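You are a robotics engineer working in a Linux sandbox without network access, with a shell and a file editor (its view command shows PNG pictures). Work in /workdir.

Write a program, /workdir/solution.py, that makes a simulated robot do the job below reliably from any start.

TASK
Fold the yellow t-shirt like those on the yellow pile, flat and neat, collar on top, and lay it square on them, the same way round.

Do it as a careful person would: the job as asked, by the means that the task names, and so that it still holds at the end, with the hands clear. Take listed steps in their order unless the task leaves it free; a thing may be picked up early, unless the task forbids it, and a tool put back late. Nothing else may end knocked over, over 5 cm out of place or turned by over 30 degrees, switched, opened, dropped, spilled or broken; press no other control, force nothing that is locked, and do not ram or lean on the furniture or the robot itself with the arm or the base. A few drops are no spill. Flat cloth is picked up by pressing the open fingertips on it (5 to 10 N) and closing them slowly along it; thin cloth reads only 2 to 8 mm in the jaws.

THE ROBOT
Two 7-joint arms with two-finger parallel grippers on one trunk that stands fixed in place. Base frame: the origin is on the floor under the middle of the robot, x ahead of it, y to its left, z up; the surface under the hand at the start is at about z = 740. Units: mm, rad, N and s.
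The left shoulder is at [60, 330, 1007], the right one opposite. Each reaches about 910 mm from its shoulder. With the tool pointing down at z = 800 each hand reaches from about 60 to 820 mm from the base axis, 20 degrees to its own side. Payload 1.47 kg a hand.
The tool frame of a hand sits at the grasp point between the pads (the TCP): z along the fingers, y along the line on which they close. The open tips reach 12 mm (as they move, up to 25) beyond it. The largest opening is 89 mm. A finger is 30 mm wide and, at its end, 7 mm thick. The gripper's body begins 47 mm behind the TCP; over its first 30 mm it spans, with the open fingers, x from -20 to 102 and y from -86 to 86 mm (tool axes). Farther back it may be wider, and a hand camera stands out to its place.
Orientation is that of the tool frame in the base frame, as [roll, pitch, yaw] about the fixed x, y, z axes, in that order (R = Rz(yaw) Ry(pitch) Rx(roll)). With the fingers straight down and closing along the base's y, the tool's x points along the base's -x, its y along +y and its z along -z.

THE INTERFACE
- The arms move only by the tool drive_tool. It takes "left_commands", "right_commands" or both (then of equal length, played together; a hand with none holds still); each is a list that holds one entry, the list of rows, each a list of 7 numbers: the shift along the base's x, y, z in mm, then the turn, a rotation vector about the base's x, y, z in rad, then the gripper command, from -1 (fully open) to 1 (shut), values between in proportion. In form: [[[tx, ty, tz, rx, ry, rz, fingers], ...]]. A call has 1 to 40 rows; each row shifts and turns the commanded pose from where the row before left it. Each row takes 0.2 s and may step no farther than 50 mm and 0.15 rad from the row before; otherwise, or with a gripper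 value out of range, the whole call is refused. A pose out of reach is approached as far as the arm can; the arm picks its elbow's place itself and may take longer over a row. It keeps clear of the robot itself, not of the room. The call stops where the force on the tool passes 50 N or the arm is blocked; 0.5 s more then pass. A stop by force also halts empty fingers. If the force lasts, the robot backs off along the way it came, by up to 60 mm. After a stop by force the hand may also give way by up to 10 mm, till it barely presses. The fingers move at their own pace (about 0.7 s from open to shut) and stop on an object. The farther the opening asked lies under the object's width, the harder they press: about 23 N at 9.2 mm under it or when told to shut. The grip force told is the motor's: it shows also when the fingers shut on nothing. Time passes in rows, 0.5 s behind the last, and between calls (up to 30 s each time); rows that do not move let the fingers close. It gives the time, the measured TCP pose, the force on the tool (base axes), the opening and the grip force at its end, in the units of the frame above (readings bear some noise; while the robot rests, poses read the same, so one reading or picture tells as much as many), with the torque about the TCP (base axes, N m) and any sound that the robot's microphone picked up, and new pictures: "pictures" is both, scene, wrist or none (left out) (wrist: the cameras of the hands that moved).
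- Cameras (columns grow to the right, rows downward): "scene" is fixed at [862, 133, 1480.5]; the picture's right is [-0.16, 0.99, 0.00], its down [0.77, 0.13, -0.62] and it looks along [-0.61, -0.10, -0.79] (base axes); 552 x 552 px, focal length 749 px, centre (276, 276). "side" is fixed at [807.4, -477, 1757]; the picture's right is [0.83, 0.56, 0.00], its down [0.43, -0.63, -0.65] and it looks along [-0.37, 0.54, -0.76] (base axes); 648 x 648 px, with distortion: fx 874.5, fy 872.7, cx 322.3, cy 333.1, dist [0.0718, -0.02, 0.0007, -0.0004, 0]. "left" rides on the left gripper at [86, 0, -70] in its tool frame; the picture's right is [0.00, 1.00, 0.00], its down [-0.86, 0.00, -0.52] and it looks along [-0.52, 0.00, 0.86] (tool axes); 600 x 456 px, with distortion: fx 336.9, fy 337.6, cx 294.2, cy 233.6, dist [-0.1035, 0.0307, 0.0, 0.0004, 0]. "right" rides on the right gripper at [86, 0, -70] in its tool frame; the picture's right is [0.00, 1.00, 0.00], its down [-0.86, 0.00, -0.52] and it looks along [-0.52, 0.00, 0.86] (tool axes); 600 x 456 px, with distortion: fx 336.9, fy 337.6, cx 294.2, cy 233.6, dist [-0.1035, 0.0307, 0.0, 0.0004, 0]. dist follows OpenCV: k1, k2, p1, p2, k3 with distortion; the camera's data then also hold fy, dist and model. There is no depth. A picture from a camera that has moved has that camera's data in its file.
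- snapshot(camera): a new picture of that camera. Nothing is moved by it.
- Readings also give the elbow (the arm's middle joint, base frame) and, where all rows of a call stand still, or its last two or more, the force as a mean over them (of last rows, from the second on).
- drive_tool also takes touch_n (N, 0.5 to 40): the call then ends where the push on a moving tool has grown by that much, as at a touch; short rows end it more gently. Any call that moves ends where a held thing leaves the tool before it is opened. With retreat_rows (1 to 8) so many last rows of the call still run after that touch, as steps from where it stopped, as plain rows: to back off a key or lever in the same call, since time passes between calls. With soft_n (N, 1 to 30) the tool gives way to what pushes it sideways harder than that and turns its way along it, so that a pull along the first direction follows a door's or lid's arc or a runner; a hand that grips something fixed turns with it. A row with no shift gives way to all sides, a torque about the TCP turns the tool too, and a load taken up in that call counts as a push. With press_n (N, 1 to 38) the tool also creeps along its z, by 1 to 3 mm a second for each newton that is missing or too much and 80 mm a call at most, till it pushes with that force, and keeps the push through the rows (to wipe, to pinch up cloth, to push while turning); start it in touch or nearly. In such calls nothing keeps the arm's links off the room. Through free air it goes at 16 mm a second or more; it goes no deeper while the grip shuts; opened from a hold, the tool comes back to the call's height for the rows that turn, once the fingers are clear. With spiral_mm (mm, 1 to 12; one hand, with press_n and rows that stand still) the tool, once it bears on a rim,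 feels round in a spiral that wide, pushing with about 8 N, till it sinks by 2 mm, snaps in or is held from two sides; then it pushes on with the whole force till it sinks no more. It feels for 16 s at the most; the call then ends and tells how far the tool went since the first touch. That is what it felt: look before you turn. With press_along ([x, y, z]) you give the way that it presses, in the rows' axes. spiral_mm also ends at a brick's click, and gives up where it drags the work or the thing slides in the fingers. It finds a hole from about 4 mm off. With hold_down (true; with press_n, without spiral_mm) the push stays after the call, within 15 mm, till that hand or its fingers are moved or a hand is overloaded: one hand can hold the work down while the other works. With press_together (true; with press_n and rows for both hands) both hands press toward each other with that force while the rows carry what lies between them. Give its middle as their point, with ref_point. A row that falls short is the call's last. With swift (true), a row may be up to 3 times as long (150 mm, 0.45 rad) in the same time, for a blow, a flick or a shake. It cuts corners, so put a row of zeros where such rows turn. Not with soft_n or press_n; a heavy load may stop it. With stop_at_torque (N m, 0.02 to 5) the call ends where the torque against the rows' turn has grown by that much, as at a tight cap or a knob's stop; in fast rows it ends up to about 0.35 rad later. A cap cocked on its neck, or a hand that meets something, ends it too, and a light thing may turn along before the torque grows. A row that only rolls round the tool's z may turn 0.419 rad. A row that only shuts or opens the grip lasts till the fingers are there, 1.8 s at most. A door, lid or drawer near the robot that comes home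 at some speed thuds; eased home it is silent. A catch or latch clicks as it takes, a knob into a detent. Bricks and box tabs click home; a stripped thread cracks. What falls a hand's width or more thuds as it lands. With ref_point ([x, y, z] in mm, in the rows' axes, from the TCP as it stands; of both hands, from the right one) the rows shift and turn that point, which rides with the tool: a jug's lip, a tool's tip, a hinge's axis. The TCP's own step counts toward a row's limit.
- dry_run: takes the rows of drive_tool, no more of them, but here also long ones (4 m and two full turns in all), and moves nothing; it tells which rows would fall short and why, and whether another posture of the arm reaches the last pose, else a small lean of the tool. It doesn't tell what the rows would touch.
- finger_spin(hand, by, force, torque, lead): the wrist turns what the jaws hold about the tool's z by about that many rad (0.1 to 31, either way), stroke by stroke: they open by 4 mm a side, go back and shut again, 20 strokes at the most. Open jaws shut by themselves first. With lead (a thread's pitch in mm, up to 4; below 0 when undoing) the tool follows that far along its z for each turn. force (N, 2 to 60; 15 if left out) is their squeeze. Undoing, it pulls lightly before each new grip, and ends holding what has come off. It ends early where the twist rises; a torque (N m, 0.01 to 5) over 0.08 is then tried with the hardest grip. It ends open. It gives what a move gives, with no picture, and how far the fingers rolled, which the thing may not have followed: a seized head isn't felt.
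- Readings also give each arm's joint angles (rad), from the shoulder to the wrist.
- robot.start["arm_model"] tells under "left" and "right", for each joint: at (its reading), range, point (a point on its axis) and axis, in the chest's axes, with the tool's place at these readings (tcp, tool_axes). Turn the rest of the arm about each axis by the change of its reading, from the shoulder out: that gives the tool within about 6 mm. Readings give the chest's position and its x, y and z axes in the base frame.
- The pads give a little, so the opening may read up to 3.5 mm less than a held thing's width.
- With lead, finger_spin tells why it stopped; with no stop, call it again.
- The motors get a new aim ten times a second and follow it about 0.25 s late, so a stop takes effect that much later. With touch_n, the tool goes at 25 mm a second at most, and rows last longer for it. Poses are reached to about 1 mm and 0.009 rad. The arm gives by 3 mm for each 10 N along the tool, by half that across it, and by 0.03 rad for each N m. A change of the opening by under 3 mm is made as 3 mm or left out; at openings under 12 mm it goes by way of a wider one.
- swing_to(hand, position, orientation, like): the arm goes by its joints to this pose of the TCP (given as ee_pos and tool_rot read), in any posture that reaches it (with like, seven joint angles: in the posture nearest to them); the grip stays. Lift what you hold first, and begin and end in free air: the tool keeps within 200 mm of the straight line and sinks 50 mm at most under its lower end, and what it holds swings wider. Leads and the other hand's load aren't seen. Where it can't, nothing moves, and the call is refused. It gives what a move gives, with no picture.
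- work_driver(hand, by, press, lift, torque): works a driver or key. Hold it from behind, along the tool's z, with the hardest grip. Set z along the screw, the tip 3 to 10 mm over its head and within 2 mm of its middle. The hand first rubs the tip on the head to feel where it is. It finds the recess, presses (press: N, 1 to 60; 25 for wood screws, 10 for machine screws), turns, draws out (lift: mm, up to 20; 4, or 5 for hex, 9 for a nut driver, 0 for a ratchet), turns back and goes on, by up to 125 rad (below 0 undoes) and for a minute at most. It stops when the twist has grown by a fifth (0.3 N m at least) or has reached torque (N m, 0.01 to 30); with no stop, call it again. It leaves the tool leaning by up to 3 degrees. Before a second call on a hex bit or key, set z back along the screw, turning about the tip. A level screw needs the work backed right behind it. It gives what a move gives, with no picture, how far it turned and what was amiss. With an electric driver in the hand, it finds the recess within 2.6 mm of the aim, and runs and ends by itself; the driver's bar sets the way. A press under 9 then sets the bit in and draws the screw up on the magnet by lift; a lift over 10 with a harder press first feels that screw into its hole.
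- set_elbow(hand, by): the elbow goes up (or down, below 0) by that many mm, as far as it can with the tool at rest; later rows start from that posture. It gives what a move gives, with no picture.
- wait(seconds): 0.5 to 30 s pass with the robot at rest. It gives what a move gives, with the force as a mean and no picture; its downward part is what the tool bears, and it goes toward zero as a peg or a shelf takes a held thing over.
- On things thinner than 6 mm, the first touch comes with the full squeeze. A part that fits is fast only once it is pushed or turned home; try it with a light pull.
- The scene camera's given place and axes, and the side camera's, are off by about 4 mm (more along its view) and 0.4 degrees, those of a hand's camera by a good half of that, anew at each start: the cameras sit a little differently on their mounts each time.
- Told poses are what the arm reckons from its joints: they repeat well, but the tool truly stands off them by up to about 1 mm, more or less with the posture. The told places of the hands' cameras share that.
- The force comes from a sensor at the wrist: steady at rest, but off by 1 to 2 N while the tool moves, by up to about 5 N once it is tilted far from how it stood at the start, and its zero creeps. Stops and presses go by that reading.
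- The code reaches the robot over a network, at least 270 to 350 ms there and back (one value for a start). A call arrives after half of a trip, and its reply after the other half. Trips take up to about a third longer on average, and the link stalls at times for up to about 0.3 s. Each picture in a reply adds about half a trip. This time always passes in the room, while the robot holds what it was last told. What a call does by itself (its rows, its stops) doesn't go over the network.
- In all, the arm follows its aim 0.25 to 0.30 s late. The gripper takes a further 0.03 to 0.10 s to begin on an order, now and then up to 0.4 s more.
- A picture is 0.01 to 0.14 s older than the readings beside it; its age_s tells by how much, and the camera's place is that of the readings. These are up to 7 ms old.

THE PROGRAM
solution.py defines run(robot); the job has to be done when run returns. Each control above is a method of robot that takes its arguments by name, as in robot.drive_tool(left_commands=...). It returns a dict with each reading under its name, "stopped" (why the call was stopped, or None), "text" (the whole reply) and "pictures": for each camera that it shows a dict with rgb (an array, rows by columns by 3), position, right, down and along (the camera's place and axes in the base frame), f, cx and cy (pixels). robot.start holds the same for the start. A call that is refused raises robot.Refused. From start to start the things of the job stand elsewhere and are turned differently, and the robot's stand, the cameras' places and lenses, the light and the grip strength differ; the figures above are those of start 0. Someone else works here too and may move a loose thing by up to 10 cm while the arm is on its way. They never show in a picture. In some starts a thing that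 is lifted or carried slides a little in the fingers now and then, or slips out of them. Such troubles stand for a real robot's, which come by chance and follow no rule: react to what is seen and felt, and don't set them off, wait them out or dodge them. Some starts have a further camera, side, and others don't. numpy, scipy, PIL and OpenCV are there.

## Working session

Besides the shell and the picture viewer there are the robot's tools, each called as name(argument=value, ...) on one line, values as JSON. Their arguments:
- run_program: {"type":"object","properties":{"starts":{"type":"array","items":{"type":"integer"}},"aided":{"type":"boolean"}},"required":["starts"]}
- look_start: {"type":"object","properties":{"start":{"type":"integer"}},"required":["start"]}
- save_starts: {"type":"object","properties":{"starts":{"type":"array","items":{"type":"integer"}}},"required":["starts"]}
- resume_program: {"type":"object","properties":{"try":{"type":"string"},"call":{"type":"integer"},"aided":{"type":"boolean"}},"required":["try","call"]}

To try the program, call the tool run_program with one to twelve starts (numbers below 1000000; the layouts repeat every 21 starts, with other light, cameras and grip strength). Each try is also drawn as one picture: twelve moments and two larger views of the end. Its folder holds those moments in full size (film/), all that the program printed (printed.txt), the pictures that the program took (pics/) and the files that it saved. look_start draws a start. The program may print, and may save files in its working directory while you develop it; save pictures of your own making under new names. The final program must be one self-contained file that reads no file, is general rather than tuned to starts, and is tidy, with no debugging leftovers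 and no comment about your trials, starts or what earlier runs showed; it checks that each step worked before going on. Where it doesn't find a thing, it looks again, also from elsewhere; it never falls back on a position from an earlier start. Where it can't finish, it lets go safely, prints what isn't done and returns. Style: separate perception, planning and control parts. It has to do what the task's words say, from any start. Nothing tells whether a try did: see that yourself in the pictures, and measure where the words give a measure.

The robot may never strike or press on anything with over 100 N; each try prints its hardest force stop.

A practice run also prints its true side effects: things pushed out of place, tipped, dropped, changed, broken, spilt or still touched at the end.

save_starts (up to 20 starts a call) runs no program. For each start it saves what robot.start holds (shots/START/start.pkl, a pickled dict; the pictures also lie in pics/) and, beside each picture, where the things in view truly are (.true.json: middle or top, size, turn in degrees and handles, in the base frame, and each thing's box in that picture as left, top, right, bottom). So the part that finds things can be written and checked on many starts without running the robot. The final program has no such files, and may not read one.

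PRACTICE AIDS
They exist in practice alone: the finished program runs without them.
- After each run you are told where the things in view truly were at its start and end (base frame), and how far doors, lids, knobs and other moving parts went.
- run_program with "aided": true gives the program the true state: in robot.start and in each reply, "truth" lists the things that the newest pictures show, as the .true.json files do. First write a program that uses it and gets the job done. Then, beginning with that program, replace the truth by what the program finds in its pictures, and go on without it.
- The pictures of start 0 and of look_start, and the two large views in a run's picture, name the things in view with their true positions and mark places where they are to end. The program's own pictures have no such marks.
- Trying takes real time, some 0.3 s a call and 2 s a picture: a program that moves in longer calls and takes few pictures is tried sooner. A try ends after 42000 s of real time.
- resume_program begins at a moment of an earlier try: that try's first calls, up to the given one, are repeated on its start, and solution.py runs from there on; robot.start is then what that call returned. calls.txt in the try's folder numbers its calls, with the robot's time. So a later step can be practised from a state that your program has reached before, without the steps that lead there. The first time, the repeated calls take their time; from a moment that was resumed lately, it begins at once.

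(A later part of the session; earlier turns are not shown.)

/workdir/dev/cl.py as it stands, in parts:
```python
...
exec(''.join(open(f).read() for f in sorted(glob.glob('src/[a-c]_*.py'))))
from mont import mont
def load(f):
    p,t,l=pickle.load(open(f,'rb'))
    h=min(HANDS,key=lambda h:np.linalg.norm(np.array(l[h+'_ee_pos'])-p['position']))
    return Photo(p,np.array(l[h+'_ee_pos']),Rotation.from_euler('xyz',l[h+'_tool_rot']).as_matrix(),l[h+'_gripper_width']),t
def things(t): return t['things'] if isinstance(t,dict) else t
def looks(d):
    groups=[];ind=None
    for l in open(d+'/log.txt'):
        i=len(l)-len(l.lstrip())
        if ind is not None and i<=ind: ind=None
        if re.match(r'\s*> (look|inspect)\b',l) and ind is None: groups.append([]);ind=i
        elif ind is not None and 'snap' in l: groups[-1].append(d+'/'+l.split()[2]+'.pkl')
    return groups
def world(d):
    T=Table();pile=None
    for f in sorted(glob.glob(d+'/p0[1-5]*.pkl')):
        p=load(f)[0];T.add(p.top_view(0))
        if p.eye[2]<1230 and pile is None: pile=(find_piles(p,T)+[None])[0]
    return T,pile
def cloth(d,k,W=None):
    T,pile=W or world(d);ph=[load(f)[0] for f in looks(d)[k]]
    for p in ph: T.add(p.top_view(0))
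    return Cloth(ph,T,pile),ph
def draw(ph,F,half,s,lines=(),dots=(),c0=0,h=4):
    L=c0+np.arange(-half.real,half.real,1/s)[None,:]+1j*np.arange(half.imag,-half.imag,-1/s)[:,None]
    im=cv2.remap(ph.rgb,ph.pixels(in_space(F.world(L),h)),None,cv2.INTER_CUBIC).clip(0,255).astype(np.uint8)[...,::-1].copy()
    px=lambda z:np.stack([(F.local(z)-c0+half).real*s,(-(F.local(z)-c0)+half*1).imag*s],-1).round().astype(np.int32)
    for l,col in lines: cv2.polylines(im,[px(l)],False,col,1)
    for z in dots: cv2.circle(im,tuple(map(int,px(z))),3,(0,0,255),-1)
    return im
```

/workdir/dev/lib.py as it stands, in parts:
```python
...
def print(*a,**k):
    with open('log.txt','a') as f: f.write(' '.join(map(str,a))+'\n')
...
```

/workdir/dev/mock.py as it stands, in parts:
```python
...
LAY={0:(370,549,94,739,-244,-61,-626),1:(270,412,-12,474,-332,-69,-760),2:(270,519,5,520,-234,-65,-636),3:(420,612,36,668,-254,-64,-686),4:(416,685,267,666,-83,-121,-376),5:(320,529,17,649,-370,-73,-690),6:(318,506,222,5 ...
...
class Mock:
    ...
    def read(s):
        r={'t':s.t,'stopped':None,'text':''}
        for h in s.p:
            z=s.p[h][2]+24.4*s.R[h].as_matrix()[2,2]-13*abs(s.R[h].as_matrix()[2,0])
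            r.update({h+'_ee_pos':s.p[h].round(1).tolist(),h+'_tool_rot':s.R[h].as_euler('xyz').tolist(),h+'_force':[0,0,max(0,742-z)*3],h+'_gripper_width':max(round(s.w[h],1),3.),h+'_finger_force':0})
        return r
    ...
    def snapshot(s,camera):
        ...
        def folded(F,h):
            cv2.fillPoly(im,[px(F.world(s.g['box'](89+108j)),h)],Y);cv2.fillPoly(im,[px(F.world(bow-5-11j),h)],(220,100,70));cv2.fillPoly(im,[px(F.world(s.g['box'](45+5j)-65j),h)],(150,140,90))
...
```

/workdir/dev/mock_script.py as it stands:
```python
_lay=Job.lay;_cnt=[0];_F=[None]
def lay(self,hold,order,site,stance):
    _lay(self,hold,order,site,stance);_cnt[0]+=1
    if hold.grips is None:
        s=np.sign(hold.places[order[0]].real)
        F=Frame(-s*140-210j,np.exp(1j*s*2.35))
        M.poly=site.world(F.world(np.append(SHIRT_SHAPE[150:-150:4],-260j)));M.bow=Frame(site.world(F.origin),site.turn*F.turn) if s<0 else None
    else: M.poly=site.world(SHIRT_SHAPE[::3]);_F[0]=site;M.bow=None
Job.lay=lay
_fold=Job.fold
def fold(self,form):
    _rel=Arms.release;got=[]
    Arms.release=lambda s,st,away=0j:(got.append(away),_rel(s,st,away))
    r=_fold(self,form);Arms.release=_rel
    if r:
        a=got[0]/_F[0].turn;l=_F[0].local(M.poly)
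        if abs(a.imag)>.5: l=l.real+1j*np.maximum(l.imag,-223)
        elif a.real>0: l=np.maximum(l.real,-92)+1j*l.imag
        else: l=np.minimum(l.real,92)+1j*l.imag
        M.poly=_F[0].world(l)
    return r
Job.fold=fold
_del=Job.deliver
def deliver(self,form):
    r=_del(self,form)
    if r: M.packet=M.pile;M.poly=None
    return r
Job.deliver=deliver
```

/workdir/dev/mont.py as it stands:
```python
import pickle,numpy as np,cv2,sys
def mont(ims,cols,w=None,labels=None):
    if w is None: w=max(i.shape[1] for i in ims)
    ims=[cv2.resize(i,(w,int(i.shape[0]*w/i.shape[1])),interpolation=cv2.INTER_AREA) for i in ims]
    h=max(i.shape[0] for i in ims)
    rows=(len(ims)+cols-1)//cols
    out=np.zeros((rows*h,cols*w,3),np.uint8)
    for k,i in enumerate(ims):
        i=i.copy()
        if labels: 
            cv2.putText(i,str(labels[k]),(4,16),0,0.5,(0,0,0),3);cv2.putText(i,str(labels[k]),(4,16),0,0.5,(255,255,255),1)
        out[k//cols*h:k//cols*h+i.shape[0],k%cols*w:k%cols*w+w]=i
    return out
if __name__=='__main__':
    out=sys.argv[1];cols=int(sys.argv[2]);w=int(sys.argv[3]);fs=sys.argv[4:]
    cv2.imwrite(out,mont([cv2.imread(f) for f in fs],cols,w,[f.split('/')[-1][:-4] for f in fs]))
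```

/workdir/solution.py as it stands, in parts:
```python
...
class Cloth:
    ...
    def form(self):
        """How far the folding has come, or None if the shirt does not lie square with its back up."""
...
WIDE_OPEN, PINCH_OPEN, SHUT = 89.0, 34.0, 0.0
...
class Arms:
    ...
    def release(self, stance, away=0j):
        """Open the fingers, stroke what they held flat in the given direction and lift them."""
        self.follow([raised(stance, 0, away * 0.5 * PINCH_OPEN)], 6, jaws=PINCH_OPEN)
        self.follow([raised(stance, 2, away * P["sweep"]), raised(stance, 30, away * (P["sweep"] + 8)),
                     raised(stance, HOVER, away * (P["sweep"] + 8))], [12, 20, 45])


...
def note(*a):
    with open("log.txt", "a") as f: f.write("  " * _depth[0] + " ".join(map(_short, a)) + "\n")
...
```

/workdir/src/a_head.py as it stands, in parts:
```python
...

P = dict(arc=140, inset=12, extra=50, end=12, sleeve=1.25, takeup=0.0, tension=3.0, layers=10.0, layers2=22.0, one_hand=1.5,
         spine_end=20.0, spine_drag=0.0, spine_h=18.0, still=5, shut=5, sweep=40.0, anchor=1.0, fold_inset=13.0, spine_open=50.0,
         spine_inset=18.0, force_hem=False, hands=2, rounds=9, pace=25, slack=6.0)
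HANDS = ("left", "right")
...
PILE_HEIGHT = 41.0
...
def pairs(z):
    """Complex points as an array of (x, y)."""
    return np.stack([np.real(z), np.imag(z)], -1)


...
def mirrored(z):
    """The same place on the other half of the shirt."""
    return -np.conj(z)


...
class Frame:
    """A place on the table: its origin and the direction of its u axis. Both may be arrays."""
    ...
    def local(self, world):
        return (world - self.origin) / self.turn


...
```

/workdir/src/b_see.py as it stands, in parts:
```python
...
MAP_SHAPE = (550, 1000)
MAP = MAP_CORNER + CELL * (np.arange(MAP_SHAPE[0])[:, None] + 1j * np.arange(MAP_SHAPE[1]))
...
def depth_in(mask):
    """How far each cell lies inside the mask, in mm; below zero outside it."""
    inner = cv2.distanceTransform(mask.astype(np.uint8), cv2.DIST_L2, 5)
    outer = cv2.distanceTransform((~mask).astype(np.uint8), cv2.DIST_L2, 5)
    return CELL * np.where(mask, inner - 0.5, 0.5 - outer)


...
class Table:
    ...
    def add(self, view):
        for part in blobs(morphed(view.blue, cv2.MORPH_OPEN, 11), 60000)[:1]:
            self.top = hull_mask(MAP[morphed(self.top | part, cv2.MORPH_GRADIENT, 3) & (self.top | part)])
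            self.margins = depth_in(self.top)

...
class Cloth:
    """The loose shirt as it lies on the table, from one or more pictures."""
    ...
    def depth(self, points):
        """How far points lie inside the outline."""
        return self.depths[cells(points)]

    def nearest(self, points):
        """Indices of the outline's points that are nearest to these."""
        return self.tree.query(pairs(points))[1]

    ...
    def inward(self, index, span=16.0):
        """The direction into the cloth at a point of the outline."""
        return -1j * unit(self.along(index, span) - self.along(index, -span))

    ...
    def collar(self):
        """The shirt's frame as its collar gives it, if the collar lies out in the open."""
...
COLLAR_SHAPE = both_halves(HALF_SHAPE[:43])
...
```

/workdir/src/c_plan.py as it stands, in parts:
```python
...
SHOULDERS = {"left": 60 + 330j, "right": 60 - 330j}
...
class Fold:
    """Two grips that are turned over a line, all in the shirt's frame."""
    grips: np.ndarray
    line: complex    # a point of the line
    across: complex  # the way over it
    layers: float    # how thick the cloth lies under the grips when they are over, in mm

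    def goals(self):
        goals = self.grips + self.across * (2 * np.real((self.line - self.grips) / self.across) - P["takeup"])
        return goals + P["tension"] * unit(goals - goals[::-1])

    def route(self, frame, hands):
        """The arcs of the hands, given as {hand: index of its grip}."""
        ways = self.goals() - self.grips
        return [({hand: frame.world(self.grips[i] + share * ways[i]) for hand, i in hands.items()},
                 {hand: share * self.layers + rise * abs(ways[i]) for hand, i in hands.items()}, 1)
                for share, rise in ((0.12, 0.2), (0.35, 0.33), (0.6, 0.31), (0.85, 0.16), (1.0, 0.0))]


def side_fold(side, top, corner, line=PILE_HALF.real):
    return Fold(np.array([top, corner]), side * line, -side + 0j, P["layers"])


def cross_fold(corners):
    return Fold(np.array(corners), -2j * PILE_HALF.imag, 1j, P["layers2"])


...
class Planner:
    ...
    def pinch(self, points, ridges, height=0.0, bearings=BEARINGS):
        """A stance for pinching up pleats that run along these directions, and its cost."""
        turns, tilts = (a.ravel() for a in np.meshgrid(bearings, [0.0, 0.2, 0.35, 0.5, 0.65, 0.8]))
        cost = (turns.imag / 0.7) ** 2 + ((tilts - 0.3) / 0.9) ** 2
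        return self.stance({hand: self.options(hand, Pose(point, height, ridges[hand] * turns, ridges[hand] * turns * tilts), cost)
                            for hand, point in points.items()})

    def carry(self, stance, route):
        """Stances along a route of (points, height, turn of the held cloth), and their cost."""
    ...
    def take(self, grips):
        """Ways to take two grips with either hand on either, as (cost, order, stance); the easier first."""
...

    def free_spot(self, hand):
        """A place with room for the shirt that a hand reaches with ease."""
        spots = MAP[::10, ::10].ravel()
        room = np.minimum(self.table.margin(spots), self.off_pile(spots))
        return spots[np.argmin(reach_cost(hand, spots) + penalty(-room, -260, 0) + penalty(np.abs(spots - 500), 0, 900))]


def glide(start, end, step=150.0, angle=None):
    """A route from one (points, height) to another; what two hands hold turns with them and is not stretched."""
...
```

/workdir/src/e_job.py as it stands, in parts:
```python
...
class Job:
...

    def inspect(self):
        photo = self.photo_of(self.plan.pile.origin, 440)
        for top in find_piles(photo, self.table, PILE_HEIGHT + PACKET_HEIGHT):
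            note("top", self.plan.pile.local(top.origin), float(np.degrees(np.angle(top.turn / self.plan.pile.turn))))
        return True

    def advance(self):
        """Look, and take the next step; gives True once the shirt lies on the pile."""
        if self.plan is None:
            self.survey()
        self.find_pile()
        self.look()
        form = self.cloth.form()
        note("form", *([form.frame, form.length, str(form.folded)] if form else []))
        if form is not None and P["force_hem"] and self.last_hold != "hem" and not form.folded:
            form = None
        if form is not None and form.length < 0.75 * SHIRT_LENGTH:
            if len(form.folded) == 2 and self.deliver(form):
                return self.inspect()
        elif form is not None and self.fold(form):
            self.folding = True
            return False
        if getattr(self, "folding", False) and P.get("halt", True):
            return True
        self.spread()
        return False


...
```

View /workdir/runs/011_start18/film.png

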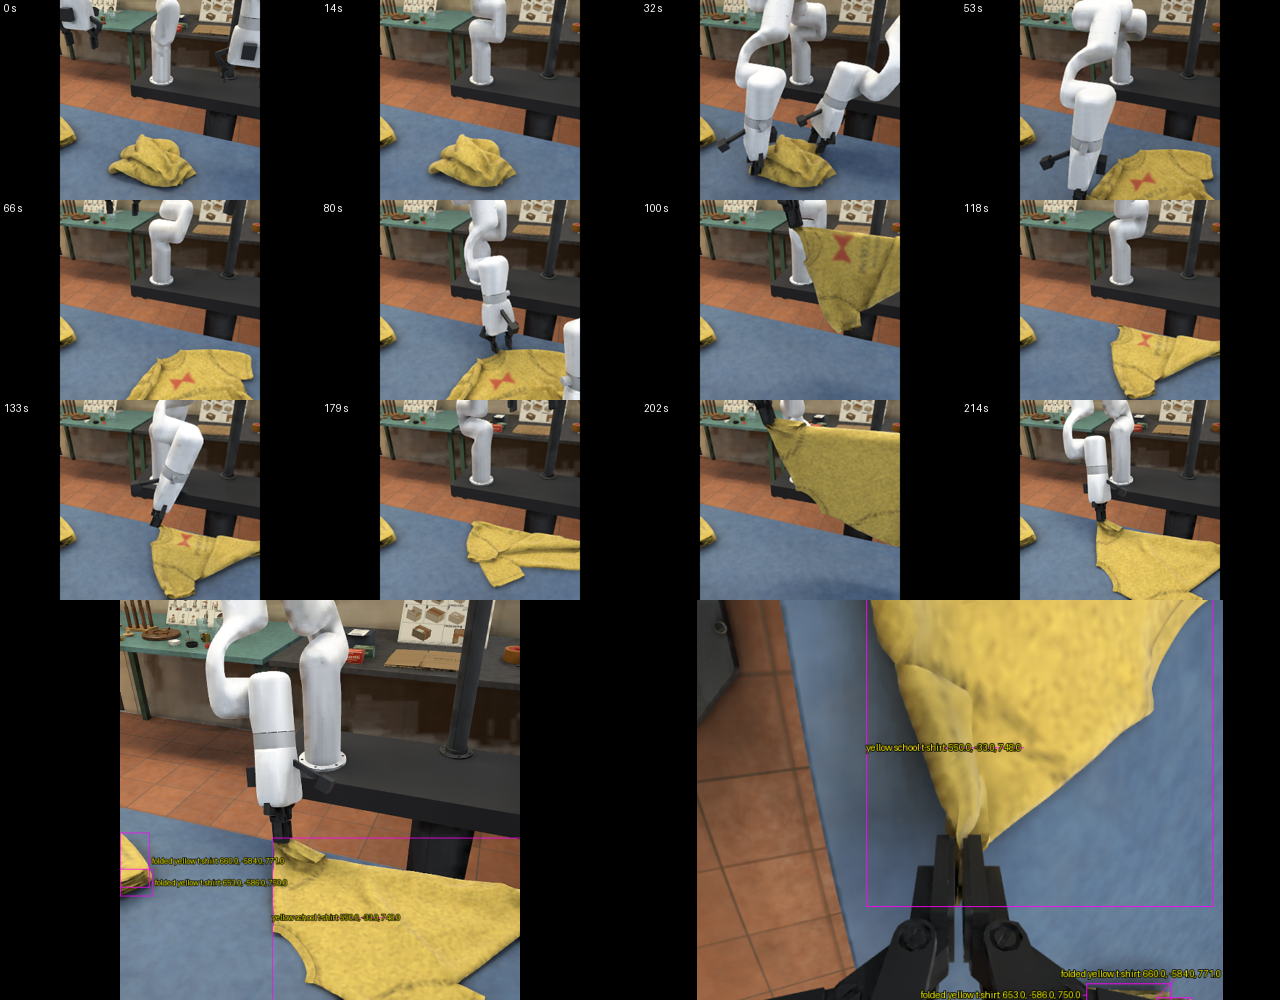

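```bash
cd /workdir && sed -i 's/^from mont import mont/from mont import mont\ndef note(*a): pass/' dev/cl.py && cat > dev/cache.py <<'EOF'
"""cache every look of the given runs as (name, Cloth, truth, rgb) in /tmp/looks.pkl"""
exec(open('dev/cl.py').read())
import os
old=pickle.load(open('/tmp/looks.pkl','rb')) if os.path.exists('/tmp/looks.pkl') else {}
for run in sys.argv[1:]:
  for d in sorted(glob.glob(f'runs/{run}_start*')):
    try: W=world(d)
    except Exception as e: continue
    if W[1] is None: continue
    L=looks(d)
    for k in range(1,len(L)):
        if not L[k]: continue
        c,ph=cloth(d,k,W)
        if not c.found: continue
        t=load(L[k][0])[1];s=[x for x in things(t or []) if 'school' in x['name']]
        v={a:b for a,b in vars(c).items() if a not in('tree','depths')};v['mask']=np.packbits(c.mask)
        old[f'{run}/{d.split("start")[1]}/{k}']=(v,s[0] if s else None,L[k])
pickle.dump(old,open('/tmp/looks.pkl','wb'));print(len(old))
EOF
cat >> dev/cl.py <<'EOF'
def cached():
    out={}
    for n,(v,t,f) in pickle.load(open('/tmp/looks.pkl','rb')).items():
        c=Cloth.__new__(Cloth);c.__dict__.update(v);c.mask=np.unpackbits(v['mask'])[:MAP.size].reshape(MAP_SHAPE)>0;c.depths=depth_in(c.mask);c.tree=cKDTree(pairs(c.outline));out[n]=(c,t,f)
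    return out
EOF
python dev/cache.py 010 011 && cat > dev/t5.py <<'EOF'
exec(open('dev/cl.py').read())
ims=[];lab=[];seen=set()
for n,(c,t,f) in cached().items():
    if t is None: continue
    nk=complex(*t['neck'][:2])
    if abs(c.depth(nk))>10 or c.collar() is not None: continue
    key=(n.split('/')[1],round(nk.real/4),round(nk.imag/4))
    if key in seen: continue
    seen.add(key)
    i=c.nearest(nk);F=Frame(nk,1j*c.inward(i,50))
    ims.append(draw(load(f[0])[0],F,170+90j,1.1,[(c.outline,(0,0,255)),(F.world(COLLAR_SHAPE+13j),(255,255,255))],c0=-45j));lab.append(n)
cv2.imwrite('view/a.png',mont(ims,5,374,lab));print(len(ims))
EOF
python dev/t5.py; grep -h changed runs/011*/log.txt | awk '{print $2}' | sort -n | uniq -c | tail -32 | tr '\n' ' '
```

```text
91
29
      1 160.00       1 164.00       1 216.00       1 228.00       1 232.00       1 252.00       1 268.00       1 300.00       1 308.00       1 492.00       1 604.00       1 672.00       1 744.00       1 768.00       1 812.00       1 888.00       1 892.00       1 972.00       1 1068.00       1 1256.00       1 1356.00       1 1500.00       1 1528.00       1 1620.00       1 1624.00       1 1708.00       1 1716.00       1 1852.00       1 1884.00       1 1924.00       1 3480.00       1 3808.00 
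```

View /workdir/view/a.png

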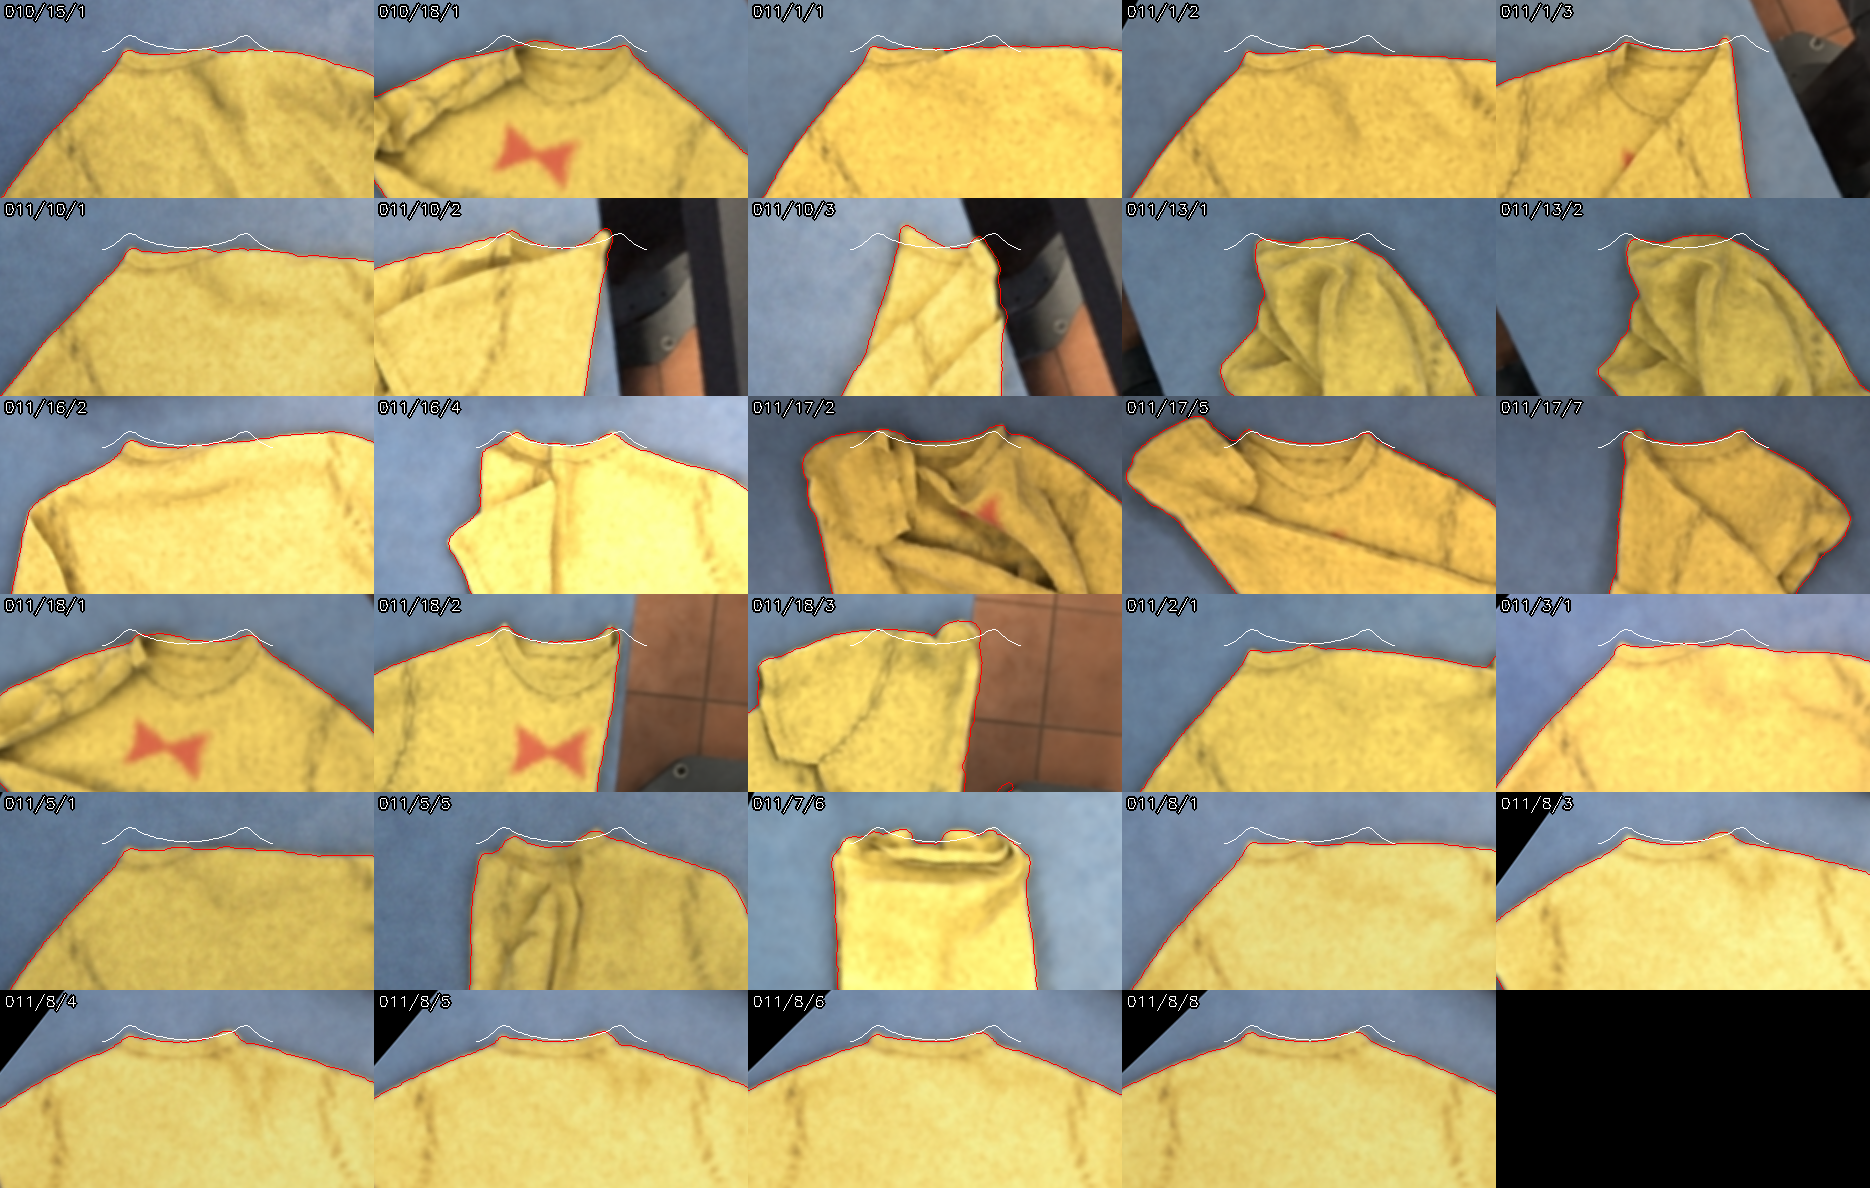

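```bash
cd /workdir && cat > dev/show.py <<'EOF'
"""show.py cols width half names... : cached looks as top views"""
exec(open('dev/cl.py').read())
C=pickle.load(open('/tmp/looks.pkl','rb'));cols,w,H=map(int,sys.argv[1:4]);ims=[];lab=[]
for n in sys.argv[4:]:
    v,t,f=C[n];F=Frame(v['middle'],-1j)
    im=draw(load(f[0])[0],F,H+1j*H,w/2/H,dots=[complex(*q[:2]) for q in t['own_corners']+[t['neck']]] if t else [])
    ims.append(im);lab.append(n+(f" {t['lies_open']}" if t else ''))
cv2.imwrite('view/a.png',mont(ims,cols,w,lab))
EOF
python dev/show.py 6 330 290 011/0/1 011/0/2 011/3/1 011/3/3 011/3/7 011/13/4 011/5/1 011/5/3 011/5/4 011/5/5 011/10/1 011/10/2 011/16/1 011/16/2 011/16/3 011/16/4 011/7/5 011/7/6
```

```text
(no output)
```

View /workdir/view/a.png

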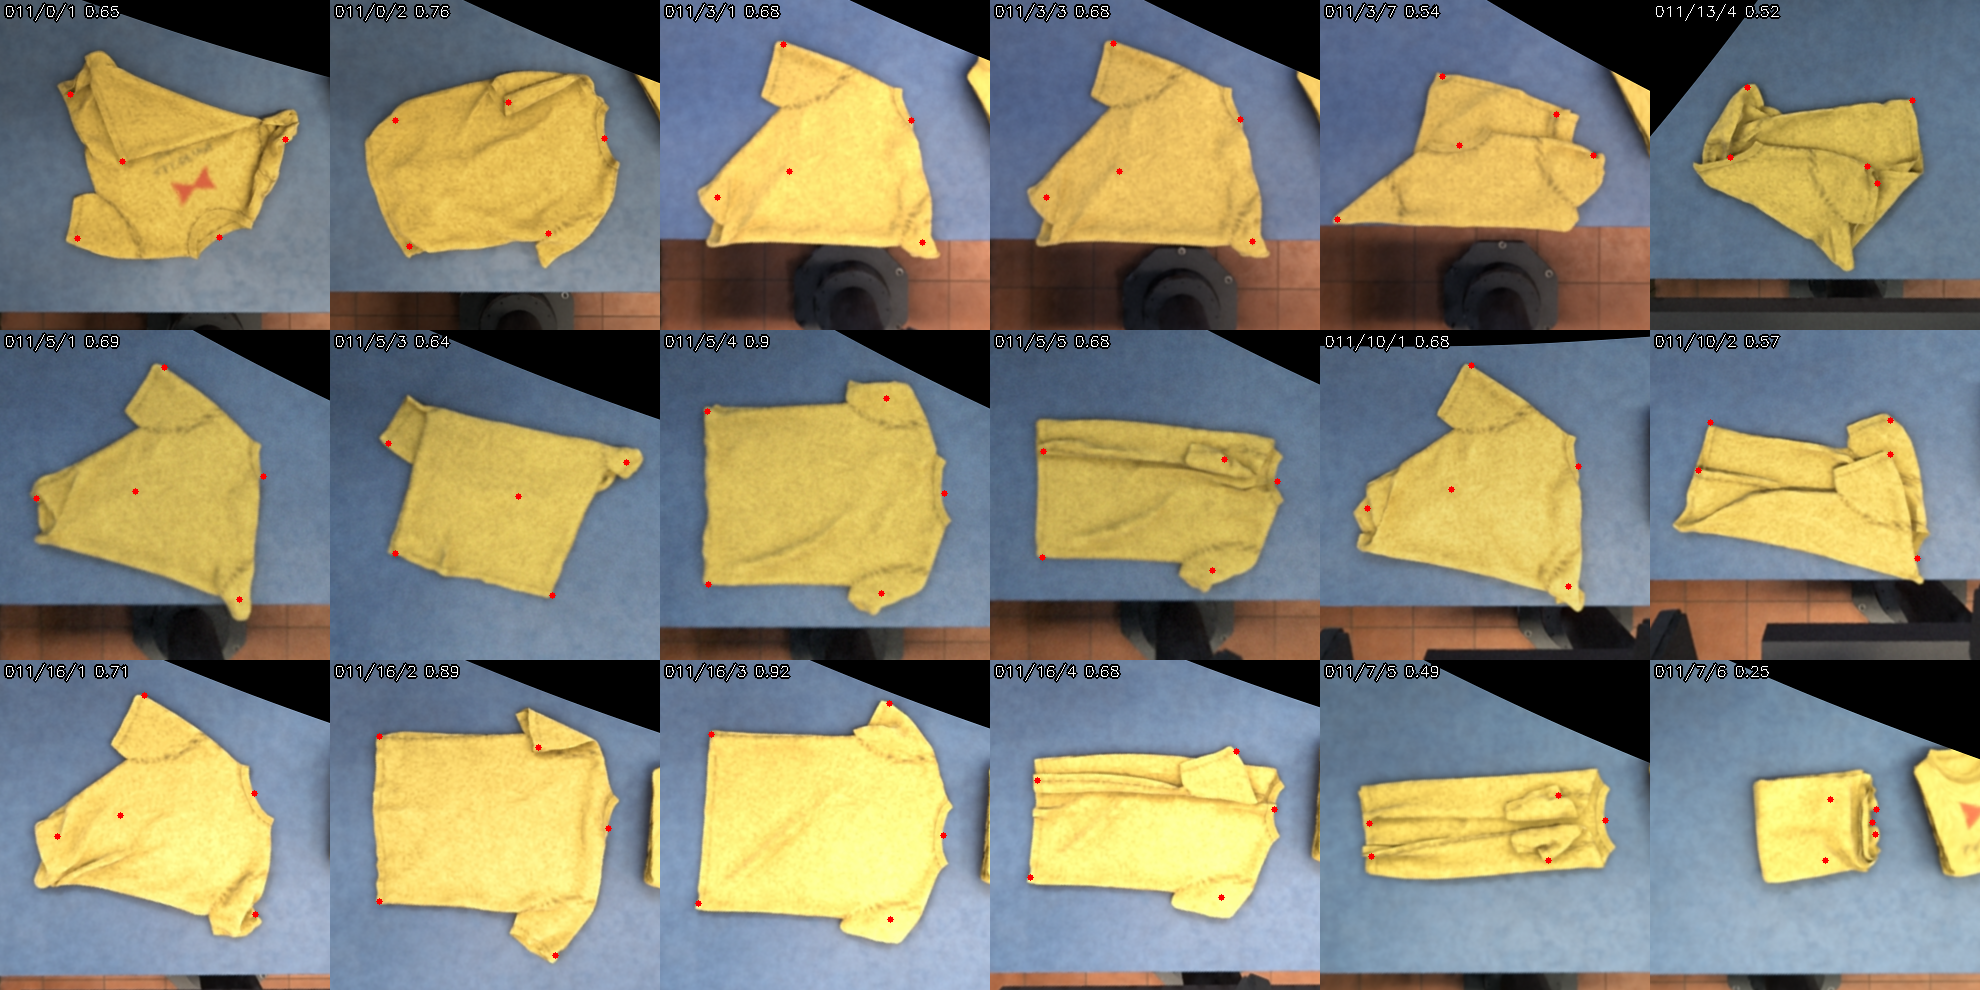

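```bash
cd /workdir && cat > dev/feas.py <<'EOF'
exec(open('dev/cl.py').read())
from mock import LAY
x,y,t=(a.ravel() for a in np.meshgrid(np.arange(220,960,10),np.arange(-600,800,10),np.exp(1j*np.radians(np.arange(0,360,5)))))
O=x+1j*y
half=np.array([0,54,140-45j,185-75j,205-120j,195-195j,157-200j,155-260j,155-320j,155-370j,153-418j,80-420j,-421j,-210j,80-130j,80-300j])
FP=np.concatenate([half,mirrored(half)])
def R(h,p): return np.abs(p-SHOULDERS[h])
def two(a,b,hi=0):
    tw=np.abs(np.angle((a-b)/1j))
    return np.where((tw<2.1)&(a.real>230)&(b.real>230)&(R('left',a)>280)&(R('right',b)>280),np.maximum(R('left',a),R('right',b))-hi,9999)
for k,L in LAY.items():
    pile=Frame(L[3]+1j*L[4],np.exp(1j*np.radians(L[5])))
    ok=np.ones(len(O),bool);o,tt=O,t
    for p in FP:
        w=o+tt*p;l=pile.local(w);d=np.hypot(np.maximum(abs(l.real)-95,0),np.maximum(abs(l.imag)-115,0))
        m=(d>15)&(w.real>L[0]+(5 if abs(p.real)<170 else -10))&(w.imag>L[6]+5)&(w.imag<L[6]+1370);o,tt=o[m],tt[m]
    W=lambda p:o+tt*p
    lay=np.minimum(*[np.maximum(two(W(s*135-406j),W(-s*135-406j)),two(W(s*135+20j),W(-s*135+20j),50)) for s in(1,-1)])
    def f2(a,b,c,d): return np.minimum(np.maximum(two(W(a),W(b)),two(W(c),W(d))),np.maximum(two(W(b),W(a)),two(W(d),W(c))))
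    def f1(a,b,c,d): return np.maximum(*[np.minimum(*[np.maximum(R(h,W(p)),R(h,W(q))) for h in HANDS]) for p,q in((a,c),(b,d))])
    S=[(s*180-90j,s*140-400j,s*4-90j,s*44-400j) for s in(1,-1)];X=(72-408j,-72-408j,72-60j,-72-60j)
    s2=[f2(*a) for a in S];s1=[f1(*a) for a in S];x2=f2(*X);x1=f1(*X)
    def best(*a):
        c=np.max(a,0);i=np.argmin(c);return f"{c[i]:4.0f} ({o[i].real:.0f},{o[i].imag:.0f},{np.degrees(np.angle(tt[i])):.0f})".ljust(22)
    print(f"{k:2d}",'all2',best(lay,*s2,x2),'oneside1',best(lay,np.minimum(*s2),*s1,x2),'sides1',best(lay,*s1,x2),'all1',best(lay,*s1,x1),'hand',best(lay,*s2,x2,two(W(70-210j),W(-70-210j))))
EOF
python dev/feas.py
```

```text
 0 all2  750 (600,310,-10)     oneside1  750 (600,310,-10)     sides1  750 (600,310,-10)     all1  745 (560,-120,175)    hand  750 (600,310,-10)    
 1 all2  639 (700,0,-90)       oneside1  639 (700,0,-90)       sides1  639 (700,0,-90)       all1  639 (700,0,-90)       hand  690 (470,-150,180)   
 2 all2  691 (720,90,-100)     oneside1  678 (720,70,-105)     sides1  678 (720,70,-105)     all1  669 (720,100,-100)    hand  718 (510,340,0)      
 3 all2  788 (630,330,-5)      oneside1  788 (630,330,-5)      sides1  788 (630,330,-5)      all1  783 (630,340,-5)      hand  788 (630,330,-5)     
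 4 all2  867 (590,470,10)      oneside1  826 (490,450,45)      sides1  815 (490,460,45)      all1  805 (500,530,40)      hand  867 (590,470,10)     
 5 all2  686 (750,0,-90)       oneside1  686 (750,0,-90)       sides1  686 (750,0,-90)       all1  686 (750,0,-90)       hand  714 (530,320,-5)     
 6 all2  791 (510,430,10)      oneside1  731 (400,410,45)      sides1  723 (380,410,50)      all1  716 (350,350,65)      hand  791 (510,430,10)     
 7 all2  684 (720,80,-100)     oneside1  677 (480,-130,-175)   sides1  677 (480,-130,-175)   all1  669 (720,100,-100)    hand  692 (480,-140,180)   
 8 all2  702 (750,30,-95)      oneside1  702 (750,30,-95)      sides1  702 (750,30,-95)      all1  702 (750,30,-95)      hand  706 (520,-120,-175)  
 9 all2  786 (550,400,10)      oneside1  769 (500,410,25)      sides1  769 (500,410,25)      all1  757 (530,420,15)      hand  786 (550,400,10)     
10 all2  842 (750,300,-90)     oneside1  780 (720,240,-110)    sides1  751 (330,460,55)      all1  689 (330,460,55)      hand  864 (510,510,5)      
11 all2  779 (750,200,-90)     oneside1  731 (390,420,45)      sides1  695 (340,400,50)      all1  674 (360,440,40)      hand  784 (490,430,15)     
12 all2  940 (510,600,20)      oneside1  896 (430,580,50)      sides1  885 (420,560,55)      all1  812 (430,580,50)      hand  940 (510,600,20)     
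13 all2  614 (670,0,-90)       oneside1  614 (670,0,-90)       sides1  614 (670,0,-90)       all1  614 (670,0,-90)       hand  681 (440,-160,175)   
14 all2  828 (740,270,-95)     oneside1  757 (300,340,70)      sides1  738 (330,440,55)      all1  680 (330,440,55)      hand  848 (500,500,10)     
15 all2  831 (770,260,-90)     oneside1  731 (690,200,-110)    sides1  674 (660,130,-125)    all1  636 (670,180,-115)    hand  833 (490,490,15)     
16 all2  691 (720,90,-100)     oneside1  653 (390,330,10)      sides1  648 (660,90,-120)     all1  628 (670,150,-110)    hand  718 (510,340,0)      
17 all2  614 (670,0,-90)       oneside1  614 (670,0,-90)       sides1  614 (670,0,-90)       all1  614 (670,0,-90)       hand  681 (440,-160,175)   
18 all2  783 (850,0,-90)       oneside1  783 (850,0,-90)       sides1  783 (850,0,-90)       all1  779 (590,-130,170)    hand  788 (630,330,-5)     
19 all2  956 (850,360,-90)     oneside1  902 (510,550,45)      sides1  883 (490,530,50)      all1  824 (500,560,45)      hand  981 (580,610,15)     
```

```bash
cd /workdir && grep -n -A26 "1: np.float64(86.6" runs/011_start7/log.txt | cut -c1-260; grep -B4 "1: np.float64(86.6" runs/011_start7/log.txt | cut -c1-200
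python - <<'EOF'
s=open('/workdir/src/c_plan.py').read()
s=s.replace('''    def free_spot(''','''    def s_lay(self, frame, grips, length):
        points = {hand: frame.world(grip) for hand, grip in grips.items()}
        def at(v):
            return {hand: self.pile.world(-grip.real + 1j * v) for hand, grip in grips.items()}
        hang = length + np.mean([grip.imag for grip in grips.values()]) - 12
        lifted = {hand: point - 0.4j * frame.turn * length for hand, point in points.items()}
        high = PILE_HEIGHT + hang + 30
        hem = P["hem_v"]
        stance, cost = self.pinch(points, {hand: frame.turn for hand in grips})
        flight = [(points, 40.0, 1)] + glide((points, 40.0), (lifted, high), 250.0) + glide((lifted, high), (at(hem + 15), high))
        landing = (glide((at(hem + 15), high - 25), (at(-120), PILE_HEIGHT + hang - (hem + 120) + 5), 80.0)
                   + [(at(-60), PILE_HEIGHT + hang - (hem + 120) - 20, 1)]
                   + glide((at(-60), PILE_HEIGHT + hang - (hem + 120) - 20), (at(P["top_v"]), PILE_HEIGHT + P["spine_h"]), 80.0))
        stances, worst = self.carry(stance, flight + landing)
        return cost + worst, stance, stances[:len(flight)], stances[len(flight):]

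    def free_spot(''')
s=s.replace('''    layers: float    # how thick the cloth lies under the grips when they are over, in mm
''','''    layers: float    # how thick the cloth lies under the grips when they are over, in mm
    takeup: float    # by how much the grips stop short of their mirror images
''').replace('- P["takeup"])','- self.takeup)').replace('P["layers"])','P["layers"], P["takeup"])').replace('P["layers2"])','P["layers2"], P["takeup2"])')
open('/workdir/src/c_plan.py','w').write(s)
s=open('/workdir/src/a_head.py').read()
s=s.replace("takeup=0.0,","takeup=10.0, takeup2=35.0, hem_v=85.0, top_v=75.0, slay=False,")
open('/workdir/src/a_head.py','w').write(s)
s=open('/workdir/src/e_job.py').read()
s=s.replace('''    def inspect(self):''','''    def deliver_strip(self, form):
        frame = Frame(form.frame.world((form.folded[1] - form.folded[-1]) / 2), form.frame.turn)
        half = sum(form.folded.values()) / 2 - 20
        cost, stance, flight, landing = self.plan.s_lay(frame, {"left": half - 30j, "right": -half - 30j}, form.length)
        note("s_lay", cost, stance, landing[-1])
        self.take(stance, PINCH_OPEN, 12.0, -1j * frame.turn * PINCH_OPEN / 2)
        self.arms.carry(flight, 30)
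        self.arms.robot.snapshot(camera="scene")
        self.arms.carry(landing, 15)
        self.arms.release(landing[-1], 1j * self.plan.pile.turn)
        return True

    def inspect(self):''')
s=s.replace('''        if form is not None and form.length < 0.75''','''        if form is not None and P["slay"] and len(form.folded) == 2:
            return self.deliver_strip(form) and self.inspect()
        if form is not None and form.length < 0.75''')
open('/workdir/src/e_job.py','w').write(s)
EOF
cat > dev/v3.py <<'EOF'
def variant(robot):
    P.update(slay=True, rounds=2)
EOF
dev/build.sh dev/v3.py; python dev/mock.py 7; tail -12 /tmp/mock/7/log.txt | cut -c1-200; sed -i 's/rounds=2/rounds=9/' solution.py; python dev/mock.py 7; tail -22 /tmp/mock/7/log.txt | cut -c1-250;dev/build.sh dev/v3.py
```

```text
162:form F[(547,-84) -177] 436.40 {1: np.float64(86.68165736818257), -1: np.float64(86.34894609568761)}
163-> fold Form
164-  folds [0.64]
165-  fold [(58,-415) (-63,-418)] [(61,-34) (-66,-30)] {l:P[(585,337) h0 yaw3 lean0.00@0] r:P[(465,327) h0 yaw3 lean0.80@3]}
166-  > take {l:P[(585,337) h0 yaw3 lean0.00@0] r:P[(465,327) h0 yaw3 lean0.80@3]} thickness=11.00 shift=(1,-17)
167-    #100 drive17 t=263.7/1600 l:[584.7 336.6 935.4]F[0.  0.6 0. ]w33.6 r:[448.4 326.2 938. ]F[ 2.7 -1.7 -0.3]w34.0  
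168-    #101 drive2 t=265.2/1601 l:[585.4 338.1 874.3]F[ 0.1  0.6 -0.1]w33.6 r:[447.4 324.6 875.9]F[ 2.6 -2.   0. ]w34.0  
169-    #102 snap p26_left open=0.49
170-    changed 0.00
171-    #103 snap p27_right open=0.49
172-    changed 0.00
173-    #104 drive2 t=268.5/1604 l:[585.2 337.6 820.9]F[ 0.2  0.5 -0.1]w33.6 r:[446.5 325.8 821.7]F[ 2.7 -1.9  0.1]w34.0  
174-    #105 drive5 t=272.0/1620 l:[585.7 337.7 774.1]F[0.2 0.5 0.4]w33.6 r:[447.  326.3 777.7]F[ 2.5 -1.9  0.2]w34.0  
175-    #106 drive10 t=274.9/1650 l:[587.6 322.8 768.6]F[-0.1  2.1  5.4]w5.6 r:[447.5 311.6 771.1]F[ 2.8 -0.5  5.1]w2.8  
176-  #107 drive35 t=282.8/1726 l:[610.  -48.1 783.8]F[-0.2  0.9 -0.2]w5.2 r:[470.  -56.1 784. ]F[ 2.3 -1.5  1.2]w2.8  
177-  #108 drive3 t=284.3/1741 l:[612.8 -62.9 788.2]F[ 0.   0.7 -0.1]w34.0 r:[469.2 -70.6 790. ]F[ 2.  -1.7  0.1]w33.6  
178-  #109 drive6 t=286.7/1753 l:[614.  -93.8 898.1]F[0.  0.6 0.1]w34.0 r:[ 471.3 -101.6  899.2]F[ 2.  -1.7  0.5]w33.6  
179-< fold True
180-> find_pile
181-  #110 drive14 t=290.5/1755 l:[ 347.1  369.2 1144.8]F[ 0.2  0.6 -0.4]w88.8 r:[ 513.4 -258.8 1085.3]F[ 1.  -0.9  0. ]w88.8  
182-  #111 drive1 t=291.6/1756 r:[ 513.4 -258.6 1085. ]F[ 1.  -0.9  0.1]w88.8  
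183-  #112 snap p28_right open=0.25
184-< find_pile F[(570,-249) -73]
185-> look
186-  #113 drive6 t=295.2/1759 l:[ 479.8  161.9 1215.6]F[0.  0.8 0. ]w88.8 r:[ 348.  -368.6 1145.8]F[ 0.3 -0.4  0.2]w88.8  
187-  #114 drive1 t=297.0/1760 l:[ 479.9  160.1 1215.8]F[0.2 1.2 0. ]w88.8  
188-  #115 snap p29_left open=0.25
> look
  #97 drive6 t=255.8/1593 l:[ 437.2  161.5 1215.2]F[0.  0.9 0. ]w88.8 r:[ 345.2 -369.3 1145.6]F[ 0.5 -0.6  0.1]w88.8  
  #98 drive1 t=257.7/1595 l:[ 437.2  159.2 1215.2]F[-0.1  1.   0.1]w88.8  
  #99 snap p25_left open=0.49
form F[(547,-84) -177] 436.40 {1: np.float64(86.68165736818257), -1: np.float64(86.34894609568761)}
1244 solution.py
Not done: the shirt is not folded and on the pile.
7 t 86 0 setbacks
  > lay Hold [1 0] F[(520,-100) 180] {l:P[(503,179) h442 yaw73 lean0.30@60] r:P[(503,-72) h442 yaw90 lean0.30@90]}
    #37 drive40 t=74.6/10 l:[636.6  17.2 826.2]F[0 0 0]w3.0 r:[386.8 -11.5 825.8]F[0 0 0]w3.0  
    #38 drive3 t=76.0/10 l:[637.5 -37.  781.2]F[0 0 0]w3.0 r:[388.8 -60.8 780.7]F[0 0 0]w3.0  
    #39 drive3 t=77.4/10 l:[637.4 -54.1 781.1]F[0 0 0]w34.0 r:[388.9 -77.8 780.6]F[0 0 0]w34.0  
    #40 drive6 t=79.4/10 l:[637.5 -85.  891.2]F[0 0 0]w34.0 r:[ 388.8 -108.8  890.7]F[0 0 0]w34.0  
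> look
  #41 drive10 t=82.2/10 l:[ 467.8  136.5 1215.4]F[0 0 0]w89.0 r:[ 346.3 -369.6 1146.1]F[0 0 0]w89.0  
  #42 drive1 t=83.2/10 l:[ 467.8  136.5 1215.4]F[0 0 0]w89.0  
  #43 snap p11_left
  #44 drive3 t=84.6/10 l:[ 574.2   87.  1215.3]F[0 0 0]w89.0 r:[ 346.4 -369.6 1146.1]F[0 0 0]w89.0  
  #45 drive1 t=85.6/10 l:[ 574.2   87.  1215.3]F[0 0 0]w89.0  
  #46 snap p12_left
7 t 176 0 setbacks
    #82 drive10 t=142.6/12 l:[435.3 -70.4 937.6]F[0 0 0]w34.0 r:[593.  -70.4 934.4]F[0 0 0]w34.0  
    #83 drive2 t=143.8/12 l:[435.3 -70.4 877.7]F[0 0 0]w34.0 r:[593.  -70.4 874.4]F[0 0 0]w34.0  
    #84 snap p22_left
    changed 0.00
    #85 snap p23_right
    changed 0.00
    #86 drive2 t=145.0/12 l:[435.3 -70.4 824.6]F[0 0 0]w34.0 r:[593.  -70.4 821.4]F[0 0 0]w34.0  
    #87 drive5 t=146.8/12 l:[435.3 -70.4 779.7]F[0 0 0]w34.0 r:[593.  -70.4 776.4]F[0 0 0]w34.0  
    #88 drive10 t=149.6/12 l:[435.3 -53.4 779.7]F[0 0 0]w3.0 r:[593.  -53.4 776.4]F[0 0 0]w3.0  
  #89 drive33 t=157.0/12 l:[ 637.  -135.3 1218.7]F[0 0 0]w3.0 r:[ 672.  -288.3 1220.3]F[0 0 0]w3.0  
  #90 snap p24_scene
  #91 drive40 t=165.8/12 l:[ 569.9 -154.8  871.9]F[0 0 0]w3.0 r:[ 608.7 -308.6  873.7]F[0 0 0]w3.0  
  #92 drive5 t=167.6/12 l:[ 613.1 -142.3  825.9]F[0 0 0]w3.0 r:[ 651.9 -296.1  827.7]F[0 0 0]w3.0  
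  #93 drive3 t=169.0/12 l:[ 629.4 -137.5  826. ]F[0 0 0]w34.0 r:[ 668.2 -291.3  827.8]F[0 0 0]w34.0  
  #94 drive6 t=171.0/12 l:[ 659.1 -129.   935.9]F[0 0 0]w34.0 r:[ 698.  -282.7  937.7]F[0 0 0]w34.0  
< deliver_strip True
> inspect
  #95 drive15 t=174.8/12 l:[ 346.4  369.6 1146.1]F[0 0 0]w89.0 r:[ 513.9 -258.7 1085.3]F[0 0 0]w89.0  
  #96 drive1 t=175.8/12 r:[ 513.9 -258.7 1085.3]F[0 0 0]w89.0  
  #97 snap p25_right
  top (0.28,0.77) 1.07
< inspect True
1244 solution.py
```

resume_program(try="011_start7", call=98, aided=true)

```text
start 7: the program ran to its end; ended at 321 s after 26 calls; force stops 0; side effects: none; picture: runs/012_start7/film.png
truly, at the start (base frame, mm): yellow school t-shirt middle [425.0, 92.0, 766.0], its own corners (two of the hem, then the upper outer ends) [[441.0, 81.0, 741.0], [422.0, 145.0, 741.0], [409.0, 185.0, 745.0], [471.0, 4.0, 741.0]], the middle of its top edge [453.0, 203.0, 741.0], 24% lying open; folded yellow t-shirt middle [571.0, -250.0, 771.0], turned -73.0 degrees; folded yellow t-shirt middle [573.0, -254.0, 750.0], turned -75.0 degrees
truly, at the end (base frame, mm): yellow school t-shirt middle [594.0, -256.0, 797.0], its own corners (two of the hem, then the upper outer ends) [[683.0, -222.0, 790.0], [703.0, -330.0, 757.0], [603.0, -262.0, 797.0], [613.0, -202.0, 792.0]], the middle of its top edge [644.0, -233.0, 813.0], 24% lying open; folded yellow t-shirt middle [571.0, -250.0, 771.0], turned -73.0 degrees; folded yellow t-shirt middle [573.0, -254.0, 750.0], turned -75.0 degrees
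```

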